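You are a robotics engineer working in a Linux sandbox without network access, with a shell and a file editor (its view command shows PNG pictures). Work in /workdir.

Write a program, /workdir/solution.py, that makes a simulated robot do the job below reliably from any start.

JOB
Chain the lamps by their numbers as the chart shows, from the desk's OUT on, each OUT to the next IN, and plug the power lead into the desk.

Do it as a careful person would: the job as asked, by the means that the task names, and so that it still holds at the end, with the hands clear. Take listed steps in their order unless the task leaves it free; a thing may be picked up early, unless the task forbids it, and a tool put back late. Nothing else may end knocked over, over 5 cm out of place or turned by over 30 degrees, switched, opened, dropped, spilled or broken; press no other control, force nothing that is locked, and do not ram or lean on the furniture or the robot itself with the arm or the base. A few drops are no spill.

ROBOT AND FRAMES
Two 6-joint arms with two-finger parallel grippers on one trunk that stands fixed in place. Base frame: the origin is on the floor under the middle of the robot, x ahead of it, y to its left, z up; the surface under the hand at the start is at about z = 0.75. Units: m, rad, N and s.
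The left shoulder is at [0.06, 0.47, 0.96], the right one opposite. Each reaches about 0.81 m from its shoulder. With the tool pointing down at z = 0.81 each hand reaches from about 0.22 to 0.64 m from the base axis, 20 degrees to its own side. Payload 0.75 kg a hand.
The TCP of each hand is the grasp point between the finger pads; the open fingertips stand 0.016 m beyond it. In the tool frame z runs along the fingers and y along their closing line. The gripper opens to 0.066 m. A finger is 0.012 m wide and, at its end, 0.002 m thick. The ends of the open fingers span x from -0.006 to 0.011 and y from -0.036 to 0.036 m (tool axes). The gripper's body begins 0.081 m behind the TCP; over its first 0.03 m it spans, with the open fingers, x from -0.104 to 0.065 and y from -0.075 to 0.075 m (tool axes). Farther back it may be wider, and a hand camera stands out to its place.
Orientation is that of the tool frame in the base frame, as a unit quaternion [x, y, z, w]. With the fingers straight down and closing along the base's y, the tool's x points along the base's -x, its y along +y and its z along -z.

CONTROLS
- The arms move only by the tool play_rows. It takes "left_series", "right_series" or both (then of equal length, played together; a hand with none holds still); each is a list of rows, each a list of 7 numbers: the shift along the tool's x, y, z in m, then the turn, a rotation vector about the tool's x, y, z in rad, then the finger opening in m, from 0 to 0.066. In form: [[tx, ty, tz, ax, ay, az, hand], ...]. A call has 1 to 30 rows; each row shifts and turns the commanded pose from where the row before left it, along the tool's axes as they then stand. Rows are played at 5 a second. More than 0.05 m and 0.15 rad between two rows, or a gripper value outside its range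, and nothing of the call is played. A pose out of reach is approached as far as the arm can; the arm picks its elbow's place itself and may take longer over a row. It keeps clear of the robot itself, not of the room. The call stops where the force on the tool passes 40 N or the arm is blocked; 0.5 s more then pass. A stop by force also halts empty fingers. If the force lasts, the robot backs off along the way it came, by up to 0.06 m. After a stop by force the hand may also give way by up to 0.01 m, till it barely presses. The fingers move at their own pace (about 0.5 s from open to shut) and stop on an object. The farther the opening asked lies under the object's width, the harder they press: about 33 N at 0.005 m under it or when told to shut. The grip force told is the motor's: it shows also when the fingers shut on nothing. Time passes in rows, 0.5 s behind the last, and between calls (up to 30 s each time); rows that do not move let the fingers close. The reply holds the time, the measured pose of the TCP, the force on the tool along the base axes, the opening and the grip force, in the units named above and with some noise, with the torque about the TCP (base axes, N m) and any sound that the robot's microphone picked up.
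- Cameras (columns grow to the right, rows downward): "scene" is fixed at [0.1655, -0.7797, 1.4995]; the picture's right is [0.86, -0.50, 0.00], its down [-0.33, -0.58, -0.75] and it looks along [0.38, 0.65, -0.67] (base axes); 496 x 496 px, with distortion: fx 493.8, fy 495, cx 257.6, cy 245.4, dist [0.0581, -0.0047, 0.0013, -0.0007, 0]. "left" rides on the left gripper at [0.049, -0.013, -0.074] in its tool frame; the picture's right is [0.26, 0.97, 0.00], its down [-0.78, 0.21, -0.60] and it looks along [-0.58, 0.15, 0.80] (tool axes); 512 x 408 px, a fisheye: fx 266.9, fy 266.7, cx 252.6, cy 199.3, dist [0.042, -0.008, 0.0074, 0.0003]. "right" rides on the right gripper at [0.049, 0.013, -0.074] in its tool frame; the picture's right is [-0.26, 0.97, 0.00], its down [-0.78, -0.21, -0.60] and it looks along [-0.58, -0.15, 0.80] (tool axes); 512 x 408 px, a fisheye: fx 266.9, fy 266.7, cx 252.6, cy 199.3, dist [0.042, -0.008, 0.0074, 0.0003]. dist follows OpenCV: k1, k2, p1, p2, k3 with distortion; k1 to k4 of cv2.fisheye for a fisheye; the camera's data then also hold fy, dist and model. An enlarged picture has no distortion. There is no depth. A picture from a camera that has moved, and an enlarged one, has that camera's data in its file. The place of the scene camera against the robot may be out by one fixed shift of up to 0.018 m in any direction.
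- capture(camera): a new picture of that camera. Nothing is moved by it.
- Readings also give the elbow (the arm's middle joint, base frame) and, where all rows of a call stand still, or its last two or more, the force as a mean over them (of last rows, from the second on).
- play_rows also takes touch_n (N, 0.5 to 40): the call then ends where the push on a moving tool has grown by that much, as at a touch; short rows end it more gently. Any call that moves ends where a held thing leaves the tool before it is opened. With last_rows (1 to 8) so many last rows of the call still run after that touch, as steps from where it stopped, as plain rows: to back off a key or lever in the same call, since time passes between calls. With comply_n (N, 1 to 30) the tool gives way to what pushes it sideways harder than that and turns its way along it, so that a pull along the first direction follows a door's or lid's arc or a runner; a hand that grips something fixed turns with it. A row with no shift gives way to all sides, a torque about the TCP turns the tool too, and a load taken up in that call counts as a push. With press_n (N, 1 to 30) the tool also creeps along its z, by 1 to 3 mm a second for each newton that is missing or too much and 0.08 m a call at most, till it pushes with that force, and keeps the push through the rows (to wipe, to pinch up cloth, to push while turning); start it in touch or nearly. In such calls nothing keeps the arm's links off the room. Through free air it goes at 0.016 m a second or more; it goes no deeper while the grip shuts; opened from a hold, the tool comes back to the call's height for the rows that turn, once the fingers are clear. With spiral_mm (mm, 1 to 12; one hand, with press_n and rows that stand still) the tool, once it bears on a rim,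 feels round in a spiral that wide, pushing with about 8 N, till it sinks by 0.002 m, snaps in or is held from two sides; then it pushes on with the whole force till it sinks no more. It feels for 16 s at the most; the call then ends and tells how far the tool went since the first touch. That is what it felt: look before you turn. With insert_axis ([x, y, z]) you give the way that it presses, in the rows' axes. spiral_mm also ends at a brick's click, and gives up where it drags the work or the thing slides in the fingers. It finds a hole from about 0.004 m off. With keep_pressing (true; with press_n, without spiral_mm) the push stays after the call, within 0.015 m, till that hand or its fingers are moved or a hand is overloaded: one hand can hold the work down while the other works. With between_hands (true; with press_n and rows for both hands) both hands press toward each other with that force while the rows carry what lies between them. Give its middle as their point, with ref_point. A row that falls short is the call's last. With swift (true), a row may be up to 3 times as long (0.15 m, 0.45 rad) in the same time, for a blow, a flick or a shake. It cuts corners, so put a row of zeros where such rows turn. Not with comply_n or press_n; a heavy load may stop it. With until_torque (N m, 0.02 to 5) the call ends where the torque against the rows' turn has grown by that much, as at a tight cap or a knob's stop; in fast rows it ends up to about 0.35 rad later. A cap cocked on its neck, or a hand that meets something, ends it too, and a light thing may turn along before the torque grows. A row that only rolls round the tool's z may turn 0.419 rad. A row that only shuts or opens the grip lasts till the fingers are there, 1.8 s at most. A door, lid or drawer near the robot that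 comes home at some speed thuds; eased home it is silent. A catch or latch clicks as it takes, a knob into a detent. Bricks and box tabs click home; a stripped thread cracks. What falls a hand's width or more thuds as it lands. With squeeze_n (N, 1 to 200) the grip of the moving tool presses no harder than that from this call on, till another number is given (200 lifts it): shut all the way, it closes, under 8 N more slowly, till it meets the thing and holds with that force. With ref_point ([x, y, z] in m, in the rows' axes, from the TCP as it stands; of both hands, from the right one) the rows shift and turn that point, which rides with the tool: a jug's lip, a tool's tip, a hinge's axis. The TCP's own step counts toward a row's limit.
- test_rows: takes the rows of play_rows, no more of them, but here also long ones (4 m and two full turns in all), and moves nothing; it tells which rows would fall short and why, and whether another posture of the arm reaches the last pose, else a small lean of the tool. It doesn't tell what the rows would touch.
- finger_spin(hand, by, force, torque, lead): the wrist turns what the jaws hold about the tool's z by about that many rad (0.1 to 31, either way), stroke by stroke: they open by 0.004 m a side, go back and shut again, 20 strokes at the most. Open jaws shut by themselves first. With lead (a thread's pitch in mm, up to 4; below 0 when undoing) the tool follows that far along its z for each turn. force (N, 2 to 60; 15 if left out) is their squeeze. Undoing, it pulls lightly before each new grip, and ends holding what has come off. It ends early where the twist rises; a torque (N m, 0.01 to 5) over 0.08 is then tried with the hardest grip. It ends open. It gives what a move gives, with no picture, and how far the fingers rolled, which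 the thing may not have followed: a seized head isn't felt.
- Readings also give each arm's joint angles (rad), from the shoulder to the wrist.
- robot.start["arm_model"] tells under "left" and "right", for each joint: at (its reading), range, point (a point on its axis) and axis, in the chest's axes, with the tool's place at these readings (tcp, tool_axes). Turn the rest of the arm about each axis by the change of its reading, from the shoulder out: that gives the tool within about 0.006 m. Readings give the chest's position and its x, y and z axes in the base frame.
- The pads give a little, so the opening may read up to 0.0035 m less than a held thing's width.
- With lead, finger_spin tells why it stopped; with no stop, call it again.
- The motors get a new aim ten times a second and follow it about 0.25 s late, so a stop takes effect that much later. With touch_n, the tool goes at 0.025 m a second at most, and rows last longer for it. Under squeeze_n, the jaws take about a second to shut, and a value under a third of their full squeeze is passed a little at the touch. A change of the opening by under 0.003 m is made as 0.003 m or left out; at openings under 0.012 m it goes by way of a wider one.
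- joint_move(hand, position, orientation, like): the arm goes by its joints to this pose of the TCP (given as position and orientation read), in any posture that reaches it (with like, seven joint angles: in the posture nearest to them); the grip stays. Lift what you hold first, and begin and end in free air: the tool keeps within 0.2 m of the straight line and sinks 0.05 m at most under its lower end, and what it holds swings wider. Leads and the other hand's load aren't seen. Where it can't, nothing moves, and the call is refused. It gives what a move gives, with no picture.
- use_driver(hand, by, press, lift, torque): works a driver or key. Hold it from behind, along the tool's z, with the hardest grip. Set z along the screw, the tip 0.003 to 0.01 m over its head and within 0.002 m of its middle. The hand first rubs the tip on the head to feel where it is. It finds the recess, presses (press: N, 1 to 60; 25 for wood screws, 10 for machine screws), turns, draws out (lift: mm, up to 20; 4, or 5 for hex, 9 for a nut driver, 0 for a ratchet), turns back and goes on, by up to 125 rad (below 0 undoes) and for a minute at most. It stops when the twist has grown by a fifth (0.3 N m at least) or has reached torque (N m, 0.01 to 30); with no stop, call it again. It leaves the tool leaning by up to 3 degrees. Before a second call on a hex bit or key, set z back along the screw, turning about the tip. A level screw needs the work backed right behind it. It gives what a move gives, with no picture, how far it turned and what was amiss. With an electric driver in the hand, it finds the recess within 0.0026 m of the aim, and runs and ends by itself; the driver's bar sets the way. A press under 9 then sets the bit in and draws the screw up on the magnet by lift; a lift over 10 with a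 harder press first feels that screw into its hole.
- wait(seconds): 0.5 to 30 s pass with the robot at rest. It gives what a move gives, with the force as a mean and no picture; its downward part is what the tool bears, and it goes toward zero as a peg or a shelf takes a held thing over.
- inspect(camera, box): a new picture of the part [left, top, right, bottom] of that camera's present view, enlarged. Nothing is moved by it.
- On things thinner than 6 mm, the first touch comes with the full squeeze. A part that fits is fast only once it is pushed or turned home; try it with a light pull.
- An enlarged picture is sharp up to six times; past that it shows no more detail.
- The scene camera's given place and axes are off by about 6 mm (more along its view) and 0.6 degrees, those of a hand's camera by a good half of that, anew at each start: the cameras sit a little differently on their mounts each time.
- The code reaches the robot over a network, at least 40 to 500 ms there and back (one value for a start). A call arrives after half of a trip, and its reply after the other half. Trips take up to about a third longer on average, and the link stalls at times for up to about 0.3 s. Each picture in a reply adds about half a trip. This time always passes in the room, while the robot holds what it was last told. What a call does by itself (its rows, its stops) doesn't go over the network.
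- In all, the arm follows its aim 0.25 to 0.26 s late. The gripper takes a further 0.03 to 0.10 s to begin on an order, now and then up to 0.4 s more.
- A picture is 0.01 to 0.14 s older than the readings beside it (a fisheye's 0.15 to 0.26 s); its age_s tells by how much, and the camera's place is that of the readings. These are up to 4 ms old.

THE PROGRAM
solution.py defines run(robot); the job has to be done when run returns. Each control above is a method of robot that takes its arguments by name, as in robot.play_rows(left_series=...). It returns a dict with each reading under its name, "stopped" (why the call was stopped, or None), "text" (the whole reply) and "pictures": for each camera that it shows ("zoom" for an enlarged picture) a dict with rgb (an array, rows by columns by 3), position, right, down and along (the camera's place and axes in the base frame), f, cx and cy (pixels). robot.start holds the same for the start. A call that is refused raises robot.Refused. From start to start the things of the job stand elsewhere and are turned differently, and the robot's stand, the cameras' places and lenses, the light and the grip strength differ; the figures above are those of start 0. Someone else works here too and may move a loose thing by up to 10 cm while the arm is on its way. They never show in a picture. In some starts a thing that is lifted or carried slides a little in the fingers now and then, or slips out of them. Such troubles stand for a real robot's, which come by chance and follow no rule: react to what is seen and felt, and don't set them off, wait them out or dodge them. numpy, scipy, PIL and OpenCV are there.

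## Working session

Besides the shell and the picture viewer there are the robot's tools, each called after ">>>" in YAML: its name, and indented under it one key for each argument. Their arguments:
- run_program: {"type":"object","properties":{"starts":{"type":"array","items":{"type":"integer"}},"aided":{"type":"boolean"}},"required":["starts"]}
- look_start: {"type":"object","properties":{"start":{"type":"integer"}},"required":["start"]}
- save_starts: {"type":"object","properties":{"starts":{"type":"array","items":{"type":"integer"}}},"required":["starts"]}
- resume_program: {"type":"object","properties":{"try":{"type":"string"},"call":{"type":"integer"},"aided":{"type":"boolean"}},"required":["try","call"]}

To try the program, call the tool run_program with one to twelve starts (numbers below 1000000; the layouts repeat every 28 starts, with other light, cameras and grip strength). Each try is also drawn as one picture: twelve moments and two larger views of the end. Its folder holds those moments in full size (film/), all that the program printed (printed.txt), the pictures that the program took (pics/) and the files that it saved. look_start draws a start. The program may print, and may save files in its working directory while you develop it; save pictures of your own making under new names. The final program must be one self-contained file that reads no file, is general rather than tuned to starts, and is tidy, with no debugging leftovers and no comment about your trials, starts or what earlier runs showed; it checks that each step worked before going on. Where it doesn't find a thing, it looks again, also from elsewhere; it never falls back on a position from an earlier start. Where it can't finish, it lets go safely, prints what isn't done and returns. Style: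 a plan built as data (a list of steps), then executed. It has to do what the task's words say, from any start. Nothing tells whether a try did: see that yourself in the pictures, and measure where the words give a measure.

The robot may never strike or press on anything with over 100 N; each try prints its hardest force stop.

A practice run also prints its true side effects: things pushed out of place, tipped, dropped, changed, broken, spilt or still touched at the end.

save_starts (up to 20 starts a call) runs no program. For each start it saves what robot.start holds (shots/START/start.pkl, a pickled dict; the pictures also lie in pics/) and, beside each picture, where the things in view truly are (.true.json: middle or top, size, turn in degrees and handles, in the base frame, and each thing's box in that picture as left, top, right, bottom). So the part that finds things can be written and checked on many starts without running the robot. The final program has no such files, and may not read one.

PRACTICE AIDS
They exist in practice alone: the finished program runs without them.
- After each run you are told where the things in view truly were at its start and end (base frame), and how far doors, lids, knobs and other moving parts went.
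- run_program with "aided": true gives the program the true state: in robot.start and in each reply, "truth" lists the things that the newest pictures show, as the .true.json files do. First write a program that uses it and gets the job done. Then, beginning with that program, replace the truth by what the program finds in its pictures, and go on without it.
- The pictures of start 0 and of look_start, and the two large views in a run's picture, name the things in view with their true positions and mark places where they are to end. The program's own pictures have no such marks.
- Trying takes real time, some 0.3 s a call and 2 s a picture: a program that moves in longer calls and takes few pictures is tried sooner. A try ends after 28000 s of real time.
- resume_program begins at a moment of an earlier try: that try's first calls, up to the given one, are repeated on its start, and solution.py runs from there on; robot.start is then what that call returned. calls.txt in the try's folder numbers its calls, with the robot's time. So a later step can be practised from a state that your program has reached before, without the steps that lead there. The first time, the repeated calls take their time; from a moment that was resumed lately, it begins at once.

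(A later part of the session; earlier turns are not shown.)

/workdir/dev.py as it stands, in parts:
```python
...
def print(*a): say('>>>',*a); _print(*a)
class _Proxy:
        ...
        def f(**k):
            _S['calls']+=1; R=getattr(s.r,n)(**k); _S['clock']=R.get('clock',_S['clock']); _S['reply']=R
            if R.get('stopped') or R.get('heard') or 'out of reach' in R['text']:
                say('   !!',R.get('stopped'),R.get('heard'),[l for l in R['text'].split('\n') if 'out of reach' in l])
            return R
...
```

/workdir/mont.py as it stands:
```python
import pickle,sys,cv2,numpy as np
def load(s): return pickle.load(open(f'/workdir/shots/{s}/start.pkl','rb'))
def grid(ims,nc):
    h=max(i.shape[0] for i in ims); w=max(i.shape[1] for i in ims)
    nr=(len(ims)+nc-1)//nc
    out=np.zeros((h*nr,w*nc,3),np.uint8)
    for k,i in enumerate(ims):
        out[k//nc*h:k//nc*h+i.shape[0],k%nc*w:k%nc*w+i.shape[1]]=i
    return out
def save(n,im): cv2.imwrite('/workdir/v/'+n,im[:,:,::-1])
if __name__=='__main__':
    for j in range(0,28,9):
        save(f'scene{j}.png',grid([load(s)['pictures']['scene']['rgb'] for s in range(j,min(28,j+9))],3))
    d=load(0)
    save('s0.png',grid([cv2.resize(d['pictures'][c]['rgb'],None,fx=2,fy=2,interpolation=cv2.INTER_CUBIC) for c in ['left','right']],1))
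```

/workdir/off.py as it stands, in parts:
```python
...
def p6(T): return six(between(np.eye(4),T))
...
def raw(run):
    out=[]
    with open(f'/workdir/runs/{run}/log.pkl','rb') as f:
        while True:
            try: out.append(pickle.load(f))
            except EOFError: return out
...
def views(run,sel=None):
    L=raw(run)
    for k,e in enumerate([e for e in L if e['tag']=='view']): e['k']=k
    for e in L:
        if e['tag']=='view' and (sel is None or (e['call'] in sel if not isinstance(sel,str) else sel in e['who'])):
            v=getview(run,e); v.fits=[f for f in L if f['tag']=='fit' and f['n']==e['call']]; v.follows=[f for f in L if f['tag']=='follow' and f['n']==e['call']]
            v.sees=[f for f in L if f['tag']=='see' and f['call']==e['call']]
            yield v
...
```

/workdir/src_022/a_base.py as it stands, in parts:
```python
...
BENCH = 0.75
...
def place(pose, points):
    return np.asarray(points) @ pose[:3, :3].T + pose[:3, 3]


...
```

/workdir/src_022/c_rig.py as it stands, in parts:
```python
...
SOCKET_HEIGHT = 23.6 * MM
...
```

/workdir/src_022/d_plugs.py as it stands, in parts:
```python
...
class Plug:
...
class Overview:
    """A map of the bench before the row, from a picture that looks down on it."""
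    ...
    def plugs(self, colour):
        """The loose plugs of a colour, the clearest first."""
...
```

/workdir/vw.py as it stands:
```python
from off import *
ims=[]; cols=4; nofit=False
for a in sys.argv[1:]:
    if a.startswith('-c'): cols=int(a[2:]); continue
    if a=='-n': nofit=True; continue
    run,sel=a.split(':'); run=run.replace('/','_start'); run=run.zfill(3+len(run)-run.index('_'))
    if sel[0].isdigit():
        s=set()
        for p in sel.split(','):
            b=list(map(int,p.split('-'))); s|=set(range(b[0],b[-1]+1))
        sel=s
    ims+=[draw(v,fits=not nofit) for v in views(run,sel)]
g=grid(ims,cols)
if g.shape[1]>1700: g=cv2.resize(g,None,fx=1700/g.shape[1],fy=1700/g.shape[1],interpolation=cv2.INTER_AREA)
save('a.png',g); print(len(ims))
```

```bash
cd /workdir && cat > e29.py <<'E'
from off import *
# residual of look_at unit poses against last direction of joints
for run in sys.argv[1:]:
    L=raw(run); d={'left':np.zeros(6),'right':np.zeros(6)}; last={}
    print(run)
    for i,e in enumerate(L):
        if e['tag']=='call':
            dq=e['q']-e['q0']; d[e['hand']]=np.clip(d[e['hand']]+dq/0.01,-1,1); last[e['hand']]=dq
        if e['tag']=='view' and e['who'].startswith('look_at'):
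            F=[f for f in L[i:i+40] if f['tag']=='fit' and f['n']==e['call'] and abs(f['pose'][2,3]-BENCH)<.01 and f['agree'].sum()>.7*f['vis'].sum()]
            if F: print(e['call'],e['hand'][0],p6(F[-1]['pose']),d[e['hand']],last[e['hand']])
E
python3 e29.py 022_start2 022_start24
```

```text
022_start2
81 l  566.9  224.9  749.9 |   0.4   1.1  -2.9 [ 1.  1. -1.  1.  1. -1.] [ 0.04  0.04 -0.23  0.18  0.29 -0.11]
120 l  571.0  230.8  751.3 |   0.5  -0.3  -3.1 [ 1. -1.  1. -1. -1.  1.] [ 0.01 -0.02  0.04 -0.09 -0.08  0.11]
161 l  560.8   86.0  749.7 |   0.5  -0.5  -2.5 [ 0.31 -1.    1.   -1.   -1.    1.  ] [-0.   -0.03  0.08 -0.07 -0.13  0.08]
163 l  560.1   85.9  750.1 |   0.2  -0.3  -2.3 [ 1.    0.64 -1.   -0.81  1.    1.  ] [ 0.02  0.02 -0.09  0.    0.07  0.  ]
165 l  566.6   97.4  755.4 |   0.1  -0.8  -1.7 [-1.   -1.    1.   -0.87 -1.   -0.71] [-0.04 -0.08  0.14 -0.   -0.07 -0.02]
193 l  555.4   84.5  749.1 |  -0.0   1.5  -1.8 [-1.  1. -1.  1.  1. -1.] [-0.03  0.14 -0.46  0.33  0.41 -0.3 ]
237 l  558.9   91.1  750.4 |   0.6   0.4  -0.7 [-1.  1. -1.  1.  1. -1.] [-0.08  0.26 -0.7   0.47  0.74 -0.2 ]
294 l  557.9   87.7  750.2 |   0.3  -0.7  -1.9 [-1.  1. -1.  1.  1. -1.] [-0.04  0.09 -0.22  0.13  0.16 -0.12]
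330 r  554.1 -164.3  746.3 |  -0.1   0.9  -1.8 [-1.  1. -1.  1.  1. -1.] [-0.08  0.07 -0.29  0.54  0.3  -0.57]
364 r  558.9 -165.4  747.1 |  -1.0   0.2  -1.5 [ 0.51 -1.    0.98 -1.   -0.04 -1.  ] [ 0.   -0.01 -0.   -0.03 -0.01 -0.02]
379 r  557.1  -37.6  747.7 |   0.1  -1.1  -1.8 [ 1. -1. -1.  1.  1. -1.] [ 0.06 -0.01 -0.1   0.04  0.08 -0.04]
419 r  557.0  -38.5  746.8 |   0.4  -1.0  -1.3 [ 1. -1.  1. -1. -1.  1.] [ 0.01 -0.09  0.2  -0.07 -0.15  0.1 ]
421 r  568.6  -46.4  752.3 |   0.4  -0.8  -2.6 [-1.   -1.   -1.    1.    0.51 -1.  ] [-0.05 -0.   -0.05  0.03  0.02 -0.08]
423 r  549.7  -28.8  745.3 |   0.6  -0.3  -1.1 [ 1.  1. -1.  1.  1. -1.] [ 0.04  0.07 -0.15  0.02  0.08 -0.02]
433 r  558.6  -35.5  748.7 |   0.5  -1.2  -1.6 [ 1.  1. -1. -1. -1.  1.] [ 0.66  1.43 -1.43 -0.59 -0.26  0.91]
437 r  550.7  -28.2  744.5 |   0.7  -0.6  -1.3 [ 1.  1. -1.  1.  1. -1.] [ 0.04  0.12 -0.25  0.03  0.12 -0.05]
447 r  560.8  -30.4  745.5 |   0.7  -1.2  -1.5 [ 1.  1. -1. -1. -1.  1.] [ 0.66  1.41 -1.4  -0.6  -0.26  0.92]
449 r  565.5  -46.7  757.3 |   0.6  -1.0  -2.7 [-1.   -1.    1.   -0.56 -0.62 -1.  ] [-0.03 -0.04  0.04  0.    0.   -0.02]
451 r  555.7  -33.5  742.9 |   0.6  -0.5  -1.6 [-0.06  1.   -1.    1.    1.   -1.  ] [ 0.01  0.06 -0.13  0.02  0.05 -0.04]
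480 r  559.6  -44.4  749.5 |  -0.3   1.1  -3.6 [-1. -1. -1.  1.  1. -1.] [-0.1  -0.06 -0.07  0.32  0.17 -0.34]
512 r  557.6  -39.7  744.0 |  -0.6   0.5  -2.3 [-1.   -0.15 -1.    1.    1.   -1.  ] [-0.05  0.01 -0.1   0.22  0.08 -0.25]
557 r  555.7 -293.5  747.4 |  -1.0   0.7  -0.5 [-1.  1. -1. -1. -1. -1.] [-0.03  0.08 -0.17 -0.39 -0.12 -0.8 ]
592 r  554.2 -294.1  747.3 |  -0.1   1.3  -0.9 [-0.03 -1.    1.   -1.   -1.    0.97] [ 0.01 -0.05  0.05 -0.03 -0.06  0.02]
627 r  555.0 -294.3  746.6 |  -0.5   1.5  -1.2 [-1. -1. -1.  1.  1. -1.] [-0.   -0.   -0.03  0.04  0.03 -0.05]
662 r  554.5 -419.5  749.2 |   0.5   1.2  -0.8 [-0.93 -1.   -1.    1.    1.   -1.  ] [-0.   -0.   -0.02  0.02  0.02 -0.05]
664 r  552.5 -420.1  747.9 |   0.3   2.0  -1.0 [-1.   -1.   -1.    0.07  1.    0.31] [-0.   -0.   -0.01 -0.01  0.    0.01]
666 r  554.5 -285.5  745.8 |  -0.7   1.0  -0.7 [ 1.  1. -1. -1.  1.  1.] [ 0.16  0.05 -0.09 -0.08  0.06  0.21]
668 r  554.4 -287.6  746.9 |  -0.4   1.0  -0.7 [ 1.  1. -1. -1.  1.  1.] [ 0.13  0.07 -0.13 -0.04  0.09  0.15]
670 r  557.4  -29.1  744.5 |  -0.8   0.0  -1.9 [ 1.  1. -1. -1.  1.  1.] [ 0.31  0.37 -0.69 -0.07  0.34  0.26]
672 r  554.5  -27.6  749.2 |  -0.1  -1.9  -0.8 [ 1.    1.   -1.   -1.   -0.52  1.  ] [ 0.15  0.11 -0.14 -0.25 -0.02  0.24]
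674 r  558.2 -177.3  744.9 |  -0.3   1.0  -2.4 [-1. -1.  1.  1. -1. -1.] [-0.37 -0.38  0.65  0.32 -0.22 -0.42]
676 r  556.0 -160.6  744.7 |  -0.6   0.6  -1.6 [ 1.  1. -1.  1.  1.  1.] [ 0.08  0.08 -0.17  0.    0.1   0.05]
678 r  556.7 -165.3  753.2 |  -0.6   0.3  -1.9 [ 1.   -0.49 -1.    0.87  1.    1.  ] [ 0.01 -0.01 -0.02 -0.    0.05  0.  ]
681 l  566.2   78.0  746.7 |   0.3  -0.9  -2.2 [ 1.  1. -1. -1. -1.  1.] [ 0.5   1.36 -1.36 -0.31 -0.21  0.61]
683 l  562.1   94.5  751.3 |   0.1  -0.1  -1.9 [-1. -1.  1.  1. -1. -1.] [-0.1  -0.09  0.15  0.07 -0.05 -0.1 ]
685 l  559.0   84.5  756.0 |   0.2  -0.6  -2.6 [-0.09 -1.    1.    1.    1.   -1.  ] [ 0.01 -0.04  0.01  0.    0.02 -0.  ]
687 l  569.5  238.8  748.2 |   0.4  -0.1  -2.7 [-1. -1.  1.  1. -1. -1.] [-0.14 -0.16  0.36  0.   -0.23 -0.09]
721 l  572.3  231.2  750.9 |   1.4   0.4  -2.9 [ 0.98 -0.26 -1.   -1.    1.    1.  ] [ 0.01  0.01 -0.06 -0.04  0.08  0.07]
723 l  570.4  223.5  750.5 |   0.4  -0.2  -3.2 [ 1.  1. -1. -1.  1.  1.] [ 0.13  0.1  -0.19 -0.02  0.11  0.12]
022_start24
117 l  512.5  293.8  751.3 |   0.3   0.8  -0.4 [ 0.41 -1.   -0.77 -1.    0.71  1.  ] [ 0.   -0.   -0.02 -0.05 -0.    0.03]
157 l  511.3  154.7  750.5 |   0.6   0.4  -0.6 [ 0.11 -0.79 -1.   -0.83  1.    0.82] [-0.    0.   -0.03 -0.02  0.01  0.02]
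214 l  510.6  154.2  750.8 |   0.4   0.5  -0.3 [ 0.28 -1.   -0.47 -1.   -0.66  1.  ] [ 0.   -0.   -0.01 -0.07 -0.02  0.05]
287 r  508.3 -112.2  750.5 |   0.6  -0.0  -1.8 [-1. -1. -1.  1.  1. -1.] [-0.03 -0.   -0.04  0.08  0.02 -0.06]
320 r  506.6 -110.5  749.6 |  -0.1  -0.1  -0.7 [-0.41 -1.    0.8  -0.82 -0.99 -1.  ] [-0.01 -0.01 -0.   -0.02 -0.02 -0.01]
355 l  509.6   29.2  748.1 |   1.0   1.0   0.6 [-1.  1. -1.  1.  1. -1.] [-0.03  0.09 -0.21  0.12  0.2  -0.11]
394 r  505.3   19.5  750.2 |   0.6  -0.4  -0.7 [-1.  1. -1.  1.  1. -1.] [-0.03  0.02 -0.1   0.09  0.07 -0.09]
427 r  505.4 -238.0  749.8 |   0.2  -0.0  -0.5 [-0.06 -1.    1.   -1.   -1.    1.  ] [-0.   -0.02  0.02 -0.04 -0.05  0.03]
461 r  510.2 -237.7  750.3 |  -0.3  -0.2  -1.1 [-1.  1. -1. -1. -1.  1.] [-0.07  0.21 -0.44 -0.25 -0.02  0.65]
500 r  505.3 -238.4  749.8 |   0.0   0.2  -0.1 [-1.   -1.   -0.42  1.    1.   -1.  ] [-0.01 -0.02 -0.01  0.03  0.   -0.03]
533 r  504.1 -365.5  749.9 |   0.2   0.4  -0.4 [-1.   -1.    0.36  1.    0.44 -1.  ] [-0.01 -0.01 -0.01  0.02 -0.01 -0.04]
535 r  504.1 -365.5  749.7 |   0.2   0.4  -0.4 [-0.95 -1.    0.28  1.    0.15 -1.  ] [ 0. -0. -0.  0. -0. -0.]
537 r  505.5 -232.5  749.2 |  -0.1   0.4   0.1 [ 1.  1. -1. -1.  1.  1.] [ 0.16  0.08 -0.13 -0.06  0.08  0.19]
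539 r  504.5 -231.8  750.2 |   0.1   0.1   0.1 [ 1.  1. -1. -1.  1.  1.] [ 0.12  0.09 -0.15 -0.02  0.09  0.12]
541 r  505.8   26.5  751.4 |   0.5  -0.7  -0.7 [ 1.  1. -1. -1.  1.  1.] [ 0.32  0.42 -0.75 -0.22  0.31  0.34]
544 l  512.1   20.2  746.5 |   0.9   0.1   0.2 [ 1.  1. -1. -1. -1.  1.] [ 0.56  1.22 -1.17 -0.26 -0.22  0.66]
547 r  510.5 -104.8  747.1 |  -0.0  -0.5  -0.6 [ 1.  1. -1. -1. -1.  1.] [ 0.45  1.01 -0.74 -0.28 -0.46  0.6 ]
549 r  505.2 -103.1  749.8 |   0.2  -0.4  -0.7 [ 1.    1.   -1.   -0.79  1.    1.  ] [ 0.09  0.16 -0.31  0.    0.16  0.05]
552 l  511.7  153.7  751.2 |   0.4   0.2  -0.1 [ 1.  1. -1. -1. -1.  1.] [ 0.47  1.04 -0.84 -0.27 -0.4   0.61]
554 l  511.2  158.4  749.6 |   0.5   0.4  -0.0 [-1.   -1.    1.   -0.18 -1.   -1.  ] [-0.09 -0.11  0.21  0.01 -0.12 -0.08]
556 l  511.4  302.4  751.0 |   0.2   0.8  -0.2 [-1. -1.  1.  1. -1. -1.] [-0.14 -0.13  0.21  0.02 -0.12 -0.13]
594 l  515.2  293.9  749.4 |   0.7   0.7  -0.3 [-0.09  0.13 -1.   -1.    1.    1.  ] [ 0.    0.01 -0.03 -0.04  0.02  0.03]
596 l  513.3  285.5  750.5 |   0.5   0.5  -0.7 [ 1.  1. -1. -1.  1.  1.] [ 0.15  0.07 -0.14 -0.05  0.08  0.18]
```

```bash
cd /workdir && cat > e30.py <<'E'
from off import *
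run=sys.argv[1]; a,b=int(sys.argv[2]),int(sys.argv[3])
L=raw(run)
piv={'left':np.array([.06,.47]),'right':np.array([.06,-.47])}
st=pickle.load(open('shots/2/start.pkl','rb'))
for n in piv: piv[n]=np.array(st['arm_model'][n]['point'][0][:2])
for i,e in enumerate(L):
    if not a<=e['call']<=b: continue
    if e['tag']=='call': print(e['call'],e['hand'][0],'q',np.round(e['q']*1e3),'lag',np.round((e['aim']-e['q'])*1e3,1),'F',e['F'])
    if e['tag']=='see' and e['ok']:
        r=e['mouth'][:2,3]-piv[e['hand']]; print('      mouth angle %.1f mrad  r %.1f z %.1f'%(np.arctan2(r[1],r[0])*1e3,np.linalg.norm(r)*1e3,e['mouth'][2,3]*1e3))
    if e['tag']=='view' and e['who'].startswith('look_at'):
        F=[f for f in L[i:i+40] if f['tag']=='fit' and f['n']==e['call'] and abs(f['pose'][2,3]-BENCH)<.01 and f['agree'].sum()>.7*f['vis'].sum()]
        if F:
            for off in (.028,-.028):
                m=place(F[-1]['pose'],(0,off,SOCKET_HEIGHT)); r=m[:2]-piv[e['hand']]; print('      unit  angle %.1f mrad  r %.1f z %.1f'%(np.arctan2(r[1],r[0])*1e3,np.linalg.norm(r)*1e3,m[2]*1e3))
E
python3 e30.py 022_start2 134 166;  python3 e30.py 022_start2 254 295; python3 e30.py 022_start2 391 424
```

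```text
134 l q [ 709.  757. 1320. -138.  952.  830.] lag [ -2.5   0.2   8.7 -10.   -6.7   7.8] F [-2.3  2.4  2.1]
135 l q [ 691.  815. 1237. -140.  972.  812.] lag [-5.1 -1.1  2.3 -1.7 -5.2 -2.9] F [-8.  7.  1.]
      mouth angle -618.1 mrad  r 619.6 z 771.9
137 l q [ 682.  875. 1124. -126. 1029.  786.] lag [-4.9 -3.6  7.5 -1.2 -8.8  0.7] F [-9.   7.6  1.6]
138 l q [ 674.  889. 1087. -121. 1051.  773.] lag [ -4.7  -5.7  10.7  -2.8 -12.2   0.2] F [-10.9   8.1   1.4]
139 l q [ 674.  906. 1053. -121. 1066.  763.] lag [ -9.6  -9.6  17.   -4.2 -21.    1.5] F [-13.8   8.5   3. ]
      mouth angle -619.6 mrad  r 615.0 z 771.7
141 l q [ 669.  888. 1095. -125. 1039.  763.] lag [ -4.2 -38.1  27.   -8.2 -15.6  13.3] F [12.8 -9.9 -2.6]
      mouth angle -618.4 mrad  r 615.2 z 773.0
143 l q [ 669.  887. 1095. -126. 1043.  765.] lag [ -6.7 -37.2  18.6   0.7 -12.1   2.2] F [ 2.5 -3.2 -3.5]
      mouth angle -618.8 mrad  r 615.4 z 772.0
145 l q [ 664.  885. 1092. -115. 1047.  765.] lag [ -3.3 -32.8  14.1  -3.2 -13.1  -0.9] F [-3.   2.1 -4.1]
      mouth angle -617.0 mrad  r 615.6 z 772.1
147 l q [ 664.  895. 1066. -117. 1058.  761.] lag [-2.5 -0.3 -1.5 -9.4 -7.8  2. ] F [-12.8   9.5   2.1]
148 l q [ 663.  906. 1043. -116. 1078.  753.] lag [-16.4  -5.7   6.5  -9.1 -17.2   1.6] F [-15.8   9.3   2.3]
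149 l q [ 661.  907. 1040. -114. 1078.  751.] lag [-31.   -4.8  -0.7 -17.7 -17.1   1.6] F [-11.9   3.6   2. ]
      mouth angle -619.0 mrad  r 614.5 z 772.1
151 l q [ 659.  912. 1035. -119. 1071.  752.] lag [-41.8 -19.7  18.8 -27.9 -35.2   7.2] F [-7.8 -0.2  3.9]
152 l q [ 659.  912. 1035. -120. 1069.  753.] lag [-55.6 -13.    0.9 -29.5 -28.5   0.2] F [-20.9   6.7   2.5]
153 l q [ 659.  916. 1026. -120. 1077.  752.] lag [-64.9 -16.9   5.3 -34.3 -36.7   0.9] F [-21.1   7.    2.7]
154 l q [ 658.  916. 1028. -120. 1073.  752.] lag [-75.2 -16.2  -0.7 -38.9 -33.7  -0.3] F [-25.3   6.7   1.2]
155 l q [ 658.  916. 1027. -120. 1071.  752.] lag [-84.8 -15.5  -6.  -43.7 -31.3  -0.7] F [-26.5   7.1   0.6]
156 l q [ 658.  921. 1018. -121. 1079.  748.] lag [-100.3  -18.6   -6.   -49.1  -39.6    1.7] F [-35.3  10.8   0.2]
157 l q [ 658.  923. 1010. -116. 1092.  746.] lag [  0.8 -10.5  11.8  -6.8 -15.9   1.9] F [-12.1   9.1   1.4]
158 l q [ 659.  922. 1004. -117. 1092.  745.] lag [ -0.4  -9.4  17.8  -5.9 -15.8   2.6] F [-11.2   9.4   1.8]
159 l q [ 673.  855. 1017. -111. 1156.  743.] lag [ -2.6 -39.8  25.   -2.2  -6.3  -2.7] F [12.  -8.9 -2.8]
160 l q [ 671.  821. 1098. -178. 1027.  821.] lag [ -5.6 -39.3  23.   -7.5  -8.5   3.7] F [11.5 -9.6 -3.7]
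      unit  angle -617.3 mrad  r 615.3 z 773.6
      unit  angle -690.0 mrad  r 647.5 z 773.1
162 l q [ 691.  837. 1011. -174. 1094.  821.] lag [-4.8 -0.6 -3.8 -1.1  6.  -3.5] F [-11.6   8.4  -0.2]
      unit  angle -618.0 mrad  r 614.8 z 773.8
      unit  angle -690.6 mrad  r 647.1 z 773.6
164 l q [ 647.  765. 1147. -174. 1026.  803.] lag [ -3.7 -36.6  27.5  -4.6 -13.7  -4.8] F [10.6 -8.7 -1.8]
      unit  angle -597.0 mrad  r 613.1 z 779.1
      unit  angle -670.4 mrad  r 644.9 z 779.0
166 l q [ 691.  778. 1208. -190.  950.  837.] lag [ -5.7 -11.   23.   -5.9 -10.9   6.8] F [ 4.4 -3.3  2. ]
254 l q [ 877.  774. 1400. -603.  764. 1352.] lag [  1.8  -3.1   8.5 -11.7  -9.7  16.5] F [-6.4  5.8  3.1]
255 l q [ 857.  826. 1328. -594.  766. 1324.] lag [ -3.4  -5.3  11.7  -5.7 -14.8  10. ] F [-7.1  8.1  1.9]
      mouth angle -689.6 mrad  r 656.0 z 775.7
257 l q [ 837.  897. 1174. -542.  822. 1237.] lag [-4.4 -3.9  6.5  0.8 -9.7  3.8] F [-8.   9.6  1.1]
258 l q [ 830.  908. 1141. -530.  832. 1215.] lag [ -4.7  -6.4  11.2  -0.5 -14.4   3.5] F [-5.3  5.6  2.2]
259 l q [ 829.  916. 1125. -521.  835. 1205.] lag [-10.2  -6.8  11.7  -3.8 -14.8   1.5] F [-10.6  10.1   3.3]
261 l q [ 828.  918. 1121. -512.  835. 1188.] lag [-18.7 -32.5  26.1 -14.4 -23.1  12.2] F [ 3.3 -6.7 -2.5]
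263 l q [ 828.  918. 1120. -512.  834. 1186.] lag [-26.5 -29.8  23.1 -15.5 -28.5   8. ] F [-2.1 -2.6 -3. ]
265 l q [ 826.  918. 1120. -504.  833. 1171.] lag [-32.5 -28.4  19.4 -18.2 -28.3  11.4] F [-5.7  0.6 -0.8]
267 l q [ 827.  929. 1105. -494.  827. 1165.] lag [-44.5  -2.6   0.2 -18.2 -19.7  -3.6] F [-20.7  13.2   6.3]
268 l q [ 827.  934. 1096. -488.  834. 1157.] lag [-58.8  -2.   -4.6 -20.6 -16.9  -6.7] F [-23.8  13.1   6.5]
269 l q [ 828.  943. 1079. -482.  847. 1148.] lag [-79.1  -8.7   2.3 -32.  -28.5  -2.2] F [-25.8  12.    5.6]
271 l q [ 829.  957. 1055. -471.  863. 1137.] lag [-77.6  -6.5   0.4 -34.9 -27.1   7.1] F [-29.4  15.    6.6]
272 l q [ 830.  965. 1043. -466.  866. 1134.] lag [-89.   -7.1   1.2 -44.6 -29.2  11. ] F [-27.6  10.    7.6]
273 l q [ 833.  959. 1077. -488.  835. 1164.] lag [  2.5 -36.6  22.7  -4.1  -7.7   8.6] F [ 11.2 -11.6  -5.4]
274 l q [ 827.  860. 1240. -524.  784. 1218.] lag [ -2.3 -36.7  24.2 -12.7 -10.8  14.7] F [  8.9 -11.   -5.2]
      mouth angle -689.3 mrad  r 651.8 z 774.9
276 l q [ 805.  883. 1186. -492.  808. 1159.] lag [-1.3 -3.1  3.4 -4.9 -1.4  4.8] F [-9.   9.1  2.5]
277 l q [ 813.  896. 1152. -486.  830. 1158.] lag [  3.4  -4.7  10.1 -11.9  -5.8  12.8] F [-7.2  9.   2.9]
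278 l q [ 814.  904. 1141. -491.  829. 1159.] lag [ 1.5 -4.5  7.6 -3.9 -7.2  5.8] F [-5.9  5.2  2.2]
      mouth angle -691.3 mrad  r 651.6 z 774.3
280 l q [ 813.  906. 1143. -480.  826. 1151.] lag [ -3.5  -3.6  14.2  -6.8 -10.2  11.5] F [-6.3  6.2  2.1]
      mouth angle -691.2 mrad  r 649.3 z 773.6
282 l q [ 808.  908. 1139. -475.  825. 1141.] lag [ -4.8 -22.2  13.4 -15.2 -10.8  16.2] F [-3.4  4.7 -1.9]
283 l q [ 808.  917. 1118. -477.  836. 1143.] lag [-18.5  -5.2   7.8 -10.1 -13.5   3.6] F [-13.9   9.6   3.6]
284 l q [ 803.  922. 1109. -472.  837. 1126.] lag [-32.4  -8.8   9.6 -20.9 -14.2  17.3] F [-10.7   5.3   0.6]
      mouth angle -689.6 mrad  r 650.3 z 773.4
286 l q [ 803.  934. 1081. -466.  860. 1119.] lag [-54.7 -10.2   4.4 -19.  -20.2   4.5] F [-21.7  11.1   2.7]
287 l q [ 801.  935. 1079. -462.  859. 1116.] lag [-66.5  -8.2  -2.2 -26.5 -19.    4.6] F [-20.1   8.8   3.5]
288 l q [ 801.  936. 1077. -461.  859. 1110.] lag [-78.1  -9.4  -3.5 -32.  -19.3   8.9] F [-24.6  10.8   3.3]
289 l q [ 795.  940. 1072. -460.  851. 1107.] lag [-83.8 -11.4  -4.1 -37.5 -11.5  11. ] F [-20.1   6.7   0.9]
290 l q [ 795.  940. 1070. -459.  857. 1101.] lag [-0.3 -8.3  6.8 -3.4 -9.1  6.4] F [-11.6  11.5   0.9]
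291 l q [ 794.  943. 1057. -455.  861. 1098.] lag [  0.4 -11.1  18.8  -7.  -13.1   9.5] F [-7.3  6.5  2.1]
292 l q [ 805.  870. 1080. -436.  917. 1069.] lag [  2.4 -39.   23.9  -0.2  -4.1   2.2] F [ 9.9 -9.3 -4.2]
293 l q [ 766.  956.  858. -303. 1077.  945.] lag [ -0.1 -16.3  33.1  -9.7 -23.   12.4] F [-8.   8.3  0.6]
      unit  angle -618.1 mrad  r 611.7 z 773.9
      unit  angle -690.7 mrad  r 644.3 z 773.6
295 l q [ 265. -421. 2250.   63. 1299.  311.] lag [ 2.2 -6.1 -0.1 -7.5 13.7  4.7] F [ 4.5 -1.   3.2]
391 r q [ 994.  961.  983. -597.  963. 1317.] lag [ 5.3  6.5 -5.3 -4.1 -8.2  9.4] F [ -7.  -12.3   1.2]
392 r q [ 976. 1019.  898. -586.  967. 1287.] lag [-1.3  2.2  0.7  0.2 -4.2  0.5] F [ -8.7 -13.7   2.5]
      mouth angle 746.7 mrad  r 677.6 z 772.2
394 r q [ 946. 1082.  762. -523. 1027. 1207.] lag [ -1.5  -5.6  16.9   0.3 -19.5   1.5] F [ -9.9 -14.3   1.6]
395 r q [ 942. 1099.  725. -512. 1035. 1188.] lag [ -2.5  -3.9  12.3  -2.3 -17.6   1.6] F [-10.3 -13.7   2.2]
396 r q [ 936. 1110.  699. -511. 1043. 1174.] lag [ -3.4  -4.9  13.7   1.1 -18.6   0.9] F [ -8.8 -13.7   1.9]
      mouth angle 746.4 mrad  r 674.8 z 771.1
398 r q [ 930. 1108.  722. -502. 1032. 1174.] lag [ -2.  -42.3  31.8  -2.4 -22.5   6.7] F [12.9 17.  -4.7]
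      mouth angle 746.8 mrad  r 674.3 z 770.8
400 r q [ 931. 1107.  722. -509. 1032. 1179.] lag [  1.4 -38.8  20.9  -2.4 -15.2  -1.8] F [ 9.5 12.8 -4.8]
      mouth angle 745.7 mrad  r 675.6 z 770.9
402 r q [ 932. 1103.  689. -502. 1046. 1161.] lag [ -3.2 -24.   11.4   1.2 -12.9   0.2] F [ 0.6  1.5 -2.5]
404 r q [ 927. 1105.  714. -506. 1025. 1170.] lag [-3.4  4.5  9.7 -1.8 -6.3 -1.1] F [-1.  -1.1  2.6]
405 r q [ 925. 1118.  689. -498. 1039. 1152.] lag [-18.7  -2.3   4.3  -7.8  -8.5   4.8] F [-12.8 -15.3   2.1]
406 r q [ 923. 1129.  668. -497. 1050. 1149.] lag [-41.4 -10.3  15.8 -17.4 -18.6   3.2] F [-2.3  6.2 -0.4]
      mouth angle 748.8 mrad  r 673.8 z 770.9
408 r q [ 911. 1139.  632. -460. 1071. 1100.] lag [-62.3  -0.5  -3.7 -15.2  -7.4   3.4] F [-17.3 -12.3  -0.4]
409 r q [ 910. 1142.  625. -454. 1075. 1092.] lag [-80.   -1.   -9.3 -24.   -7.9   1.5] F [-19.7 -11.5   2.1]
410 r q [ 909. 1147.  616. -451. 1081. 1090.] lag [-94.7  -6.2  -0.5 -33.4 -15.3   3. ] F [-17.3  -4.2   3. ]
411 r q [ 909. 1153.  601. -451. 1092. 1084.] lag [-99.9 -12.8  10.2 -37.4 -28.7   6.7] F [-27.9 -15.8   1.9]
412 r q [ 908. 1156.  596. -450. 1094. 1082.] lag [-101.3  -16.7   10.5  -40.5  -32.8    4.7] F [-28.4 -16.9   1.1]
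413 r q [ 908. 1162.  581. -449. 1098. 1079.] lag [-98.5 -24.3  17.3 -43.3 -42.1   1.8] F [-12.    7.6   3.3]
414 r q [ 910. 1165.  574. -449. 1103. 1076.] lag [-99.1 -19.7  -1.8 -44.  -41.9  -7.2] F [5.5 6.3 0. ]
415 r q [ 910. 1165.  582. -449. 1098. 1080.] lag [-0.3 -8.6 -4.2 -1.4  1.8 -3.4] F [11.3 16.  -1.2]
416 r q [ 911. 1163.  587. -450. 1096. 1077.] lag [-0.5 -6.5 -8.8 -0.2  3.1 -0.7] F [-1.8 -2.9 -1.7]
417 r q [ 917. 1058.  671. -447. 1117. 1068.] lag [  6.4 -21.5   1.6   1.6  10.9   1. ] F [12.9 16.9 -3.6]
418 r q [ 929.  968.  869. -521.  964. 1169.] lag [  5.4 -24.4   7.5  -6.2  -5.3   5. ] F [12.  16.1 -3.4]
      unit  angle 745.8 mrad  r 676.9 z 770.6
      unit  angle 682.8 mrad  r 639.2 z 770.1
420 r q [ 876.  961.  828. -496.  973. 1095.] lag [ 5.  -3.7 -7.4  1.6  5.  -0.5] F [-5.7 -7.7 -1.2]
      unit  angle 725.1 mrad  r 680.7 z 776.1
      unit  angle 662.5 mrad  r 643.0 z 775.8
422 r q [ 919. 1032.  682. -478. 1050. 1078.] lag [ -1.2  17.8 -22.3   0.9  11.4  -4.5] F [-10.9 -13.9   1. ]
      unit  angle 763.3 mrad  r 678.3 z 769.2
      unit  angle 701.2 mrad  r 640.1 z 768.6
424 r q [ 285. -432. 2227.   81. 1262.  251.] lag [  8.9  16.3 -11.9 -11.9  10.5  12.5] F [6.2 2.3 0.6]
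```

```bash
cd /workdir && for s in 2 24 16 6 0 25 1 4; do echo "start $s: $(sed -n '5,10p' runs/022_start$s/calls.txt | cut -c1-60 | tr '\n' '|')"; done; ls runs/022_start2/pics | head -5; cat runs/022_start2/pics/$(ls runs/022_start2/pics | grep json | sed -n 20p); python3 vw.py 22/3:196-300 22/1:283-312 -c7
```

```text
start 2: 5 8.0 s play_rows|6 8.0 s capture|7 9.8 s play_rows|8 9.8 s capture|9 11.2 s play_rows|10 11.2 s capture|
start 24: 5 8.1 s play_rows|6 8.2 s capture|7 9.8 s play_rows|8 9.8 s capture|9 11.9 s play_rows|10 11.9 s capture|
start 16: 5 8.1 s play_rows|6 8.1 s capture|7 9.7 s play_rows|8 9.8 s capture|9 11.1 s play_rows|10 11.2 s capture|
start 6: 5 7.4 s play_rows|6 7.5 s capture|7 9.1 s play_rows|8 9.2 s capture|9 10.5 s play_rows|10 10.6 s capture|
start 0: 5 9.0 s play_rows|6 9.3 s capture|7 11.2 s play_rows|8 11.7 s capture|9 13.4 s play_rows|10 13.7 s capture|
start 25: 5 8.3 s play_rows|6 8.6 s capture|7 10.4 s play_rows|8 10.7 s capture|9 12.8 s play_rows|10 13.0 s capture|
start 1: 5 8.8 s play_rows|6 9.1 s capture|7 11.2 s play_rows|8 11.5 s capture|9 13.2 s play_rows|10 13.5 s capture|
start 4: 5 9.4 s play_rows|6 9.8 s capture|7 11.8 s play_rows|8 12.2 s capture|9 13.9 s play_rows|10 14.2 s capture|
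000_left.json
000_left.png
000_right.json
000_right.png
000_scene.json
{"position": [0.3782, 0.0426, 0.9857], "right": [-0.3016, 0.9526, -0.0405], "down": [0.6934, 0.2483, 0.6765], "along": [0.6544, 0.1759, -0.7353], "f": 266.9, "cx": 252.6, "cy": 199.3, "fy": 266.7, "dist": [0.042, -0.008, 0.0074, 0.0003], "model": "fisheye", "age_s": 0.252}39
```

View /workdir/v/a.png

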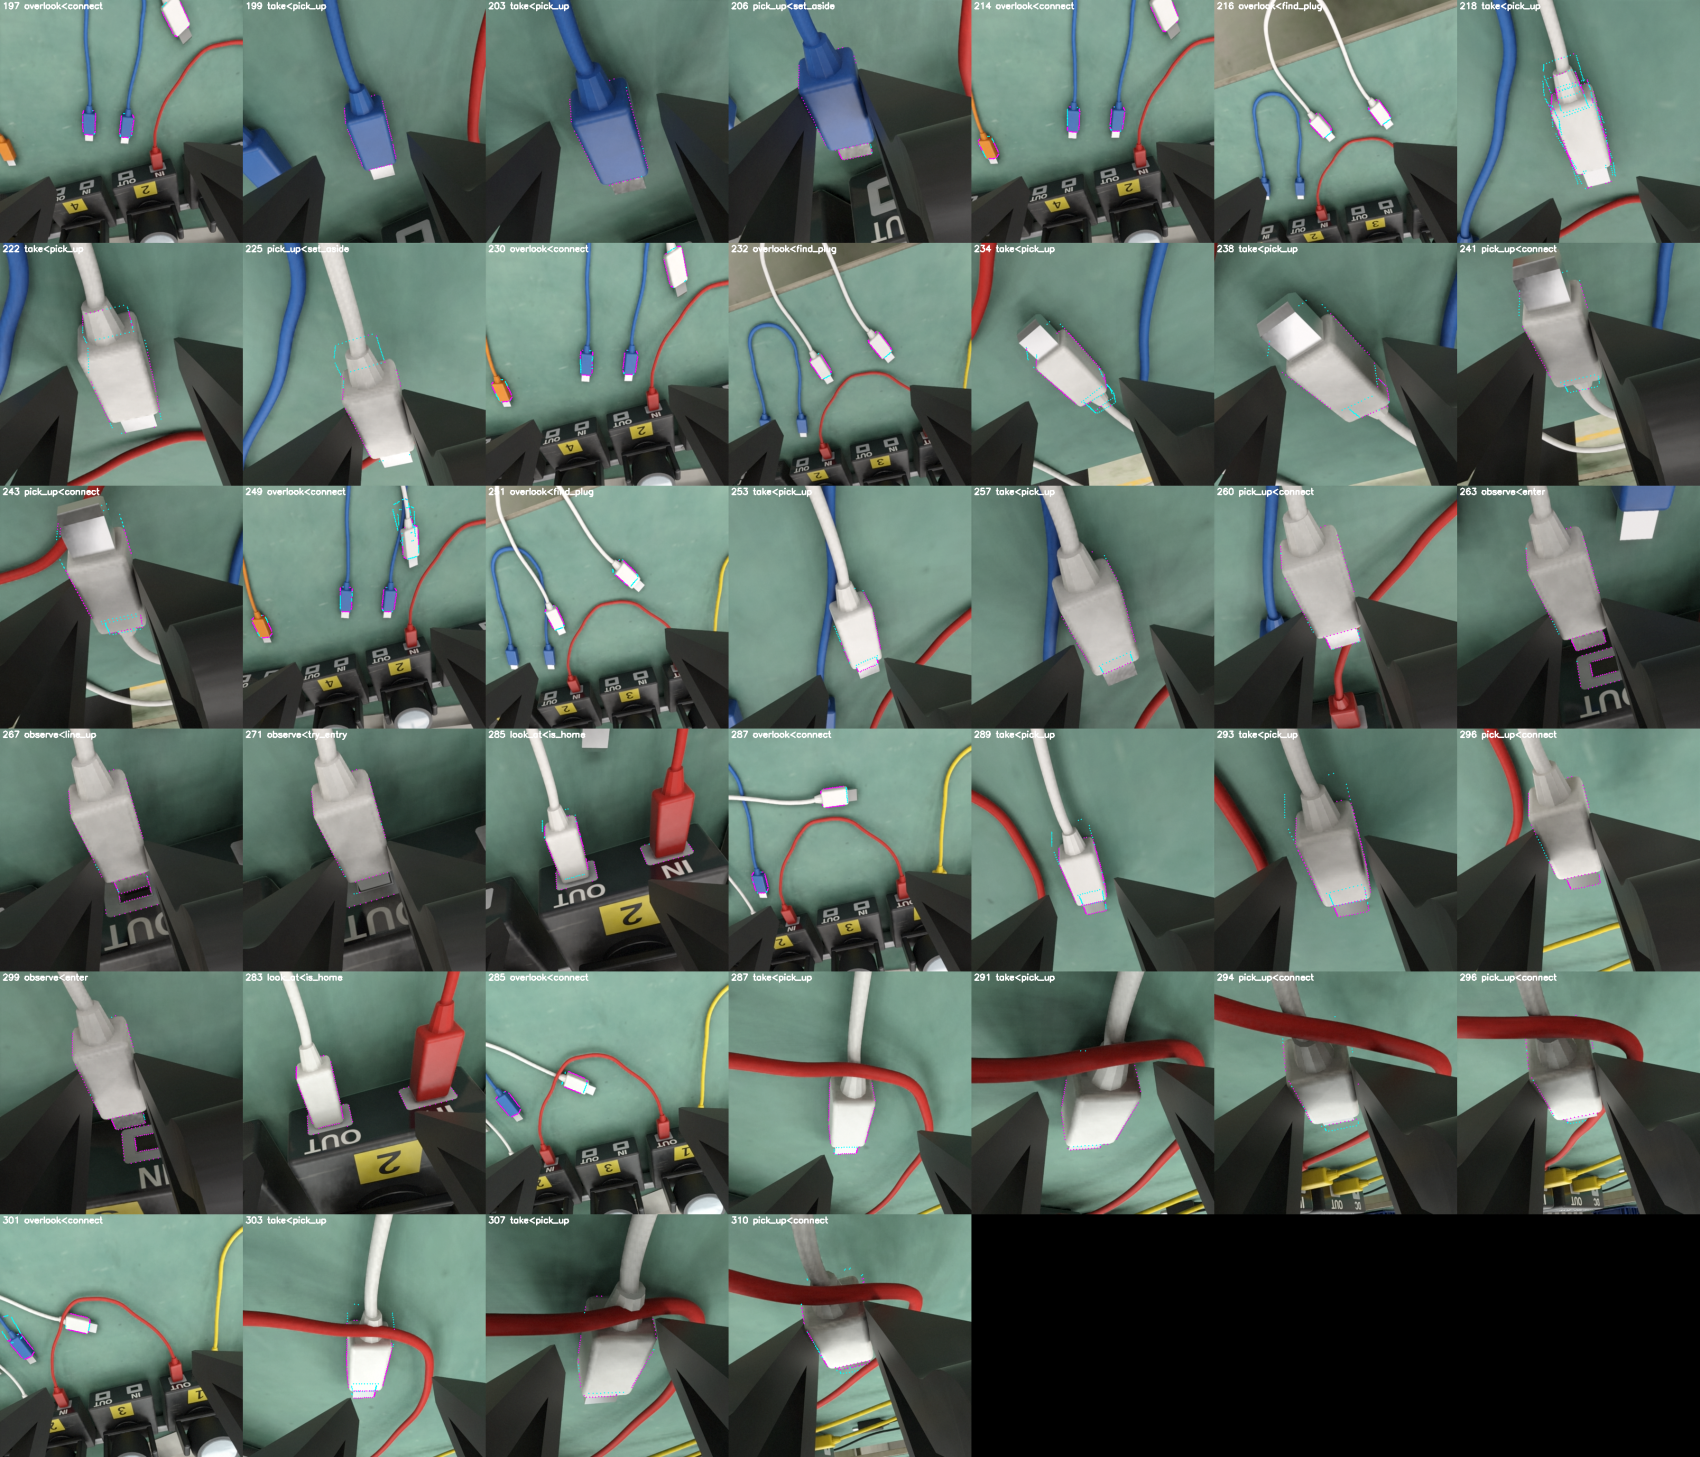

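```bash
cd /workdir && cat > e31.py <<'E'
from off import *
run=sys.argv[1]; colour=sys.argv[2]; front=float(sys.argv[3])
_s=Plug.settle
def s(p,v,*a,**k):
    p0=p.pose; _s(p,v,*a,**k); print('   cand',p6(p0),'->',p6(p.pose),'q %.2f'%p.quality)
Plug.settle=s
ims=[]
for v in views(run,[int(x) for x in sys.argv[4:]]):
    o=Overview(v,front); print(v.n)
    for p in o.plugs(colour): print(p6(p.pose),p.quality)
    ims.append(cv2.resize((o.layers[colour]*255).astype(np.uint8),None,fx=3,fy=3,interpolation=0))
    ims.append(cv2.resize((o.layers['bench']*255).astype(np.uint8),None,fx=3,fy=3,interpolation=0))
cv2.imwrite('v/a.png',np.vstack([np.hstack(ims[i:i+2]) for i in range(0,len(ims),2)]))
E
python3 e31.py 022_start3 white 0.555 216 232
```

```text
216
   cand  392.6 -129.7  757.6 |   0.0   0.0  30.0 ->  386.9 -133.5  758.3 |   3.5   1.4  29.0 q 0.82
   cand  389.8 -222.2  757.6 |   0.0   0.0  20.0 ->  383.6 -221.8  758.7 |   3.4   0.1  26.3 q 0.83
 383.6 -221.8  758.7 |   3.4   0.1  26.3 0.8333333333333334
 386.9 -133.5  758.3 |   3.5   1.4  29.0 0.821917808219178
232
   cand  390.6 -131.5  757.6 |   0.0   0.0  30.0 ->  386.6 -133.1  758.6 |   2.9   1.0  29.4 q 0.86
   cand  400.5 -226.7  757.6 |   0.0   0.0  10.0 ->  394.4 -226.6  758.8 |   2.9   0.3  14.4 q 0.82
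 386.6 -133.1  758.6 |   2.9   1.0  29.4 0.8611111111111112
 394.4 -226.6  758.8 |   2.9   0.3  14.4 0.8194444444444444
```

View /workdir/v/a.png

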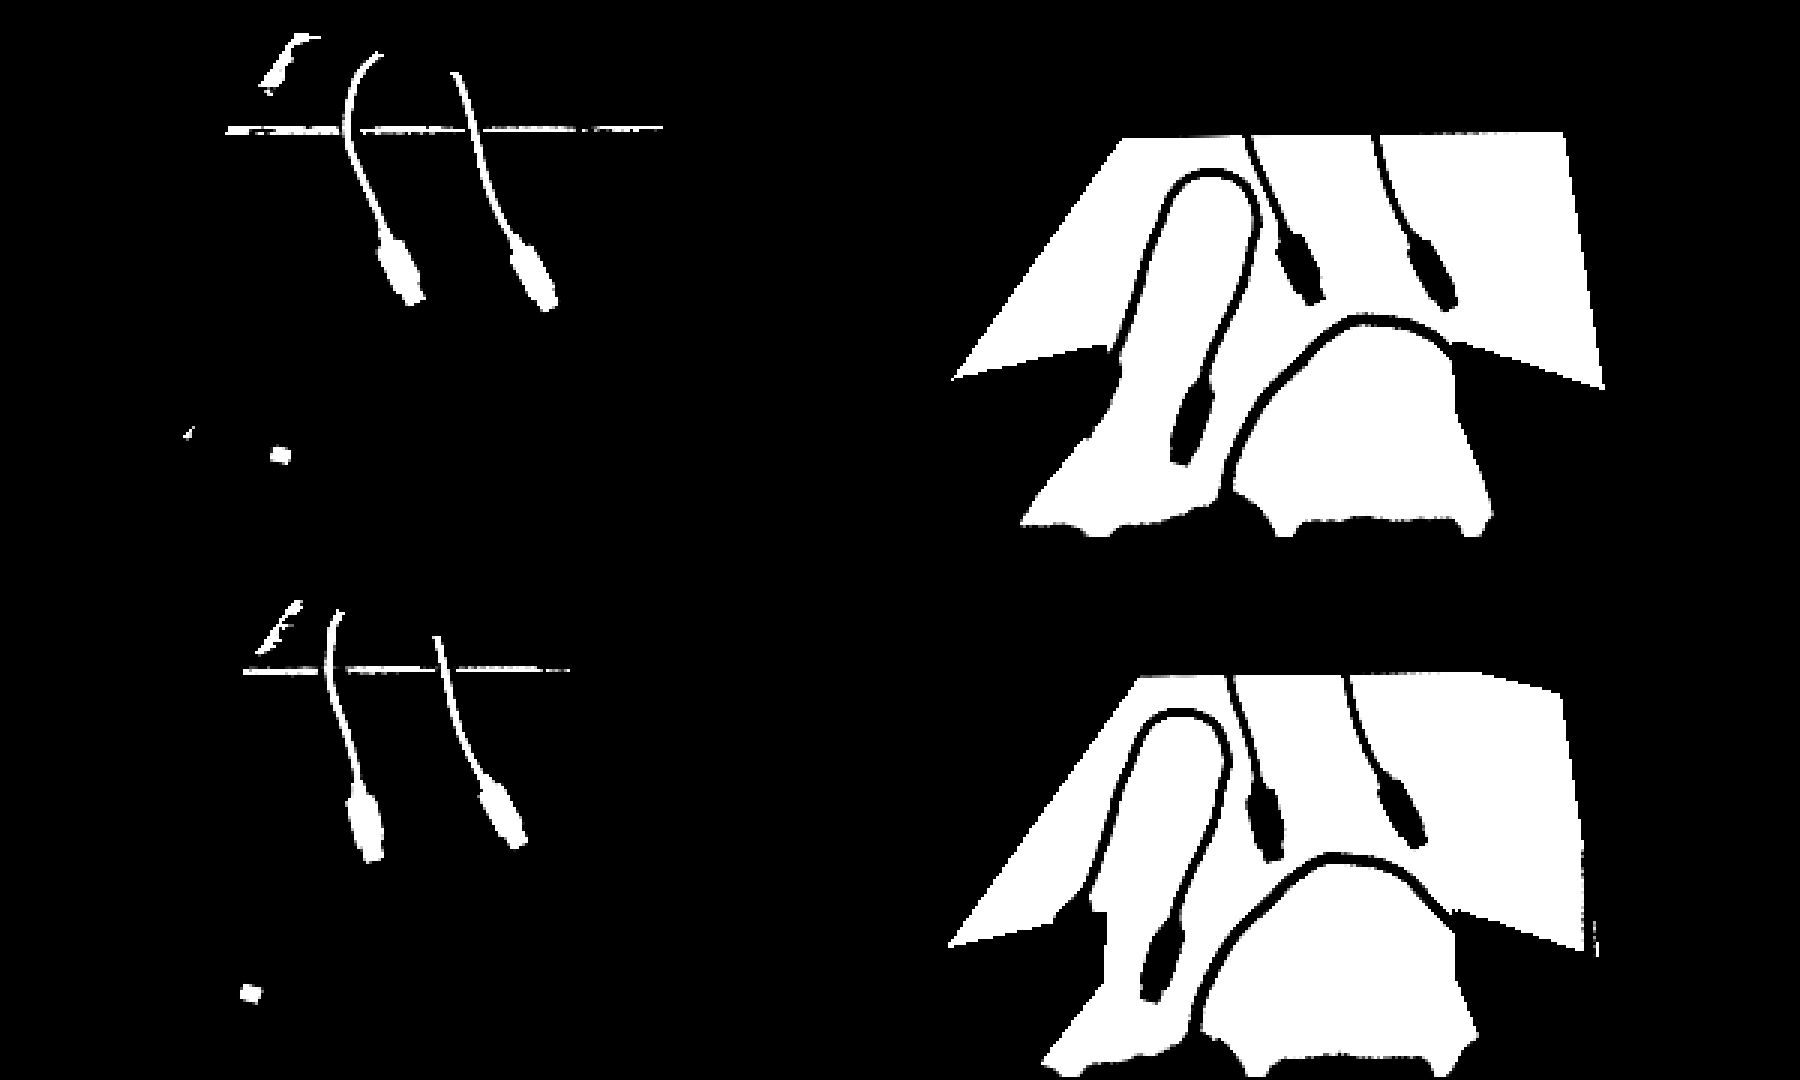

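```bash
cd /workdir && python3 - <<'E'
import re,glob
n=0
for d in sorted(glob.glob('runs/02[0-2]_start*')):
    for l in open(d+'/trace.txt'):
        if ' over ' in l:
            for m in re.finditer(r'(\w+)\((-?\d+),(-?\d+),(-?\d+),([\d.]+)\)',l):
                n+=1
                if abs(int(m[4]))>105: print(d[5:],l.split()[0],m[0])
print(n)
E
```

```text
020_start5 184 whi(321,-107,151,0.55)
020_start8 69 red(450,4,-148,0.76)
020_start9 155 red(350,-117,-109,0.51)
020_start9 155 red(350,-117,-109,0.51)
020_start9 157 red(347,-122,-109,0.86)
021_start12 170 whi(405,-92,-155,0.85)
021_start23 147 whi(327,-143,-153,0.88)
021_start23 230 whi(328,-232,-166,0.70)
021_start23 230 whi(328,-232,-166,0.70)
022_start16 104 bla(369,370,-167,0.67)
022_start26 106 whi(425,-145,-156,0.75)
022_start26 224 whi(380,-263,-174,0.53)
022_start26 224 whi(380,-263,-174,0.53)
022_start27 165 whi(285,-76,-142,0.95)
022_start3 61 whi(328,-184,-151,0.71)
022_start3 131 whi(327,-183,-154,0.77)
022_start3 197 whi(352,-234,-154,0.91)
022_start3 214 whi(353,-234,-153,1.00)
022_start3 214 whi(353,-234,-153,1.00)
022_start3 230 whi(363,-234,-167,0.85)
022_start3 230 whi(363,-234,-167,0.85)
2425
```

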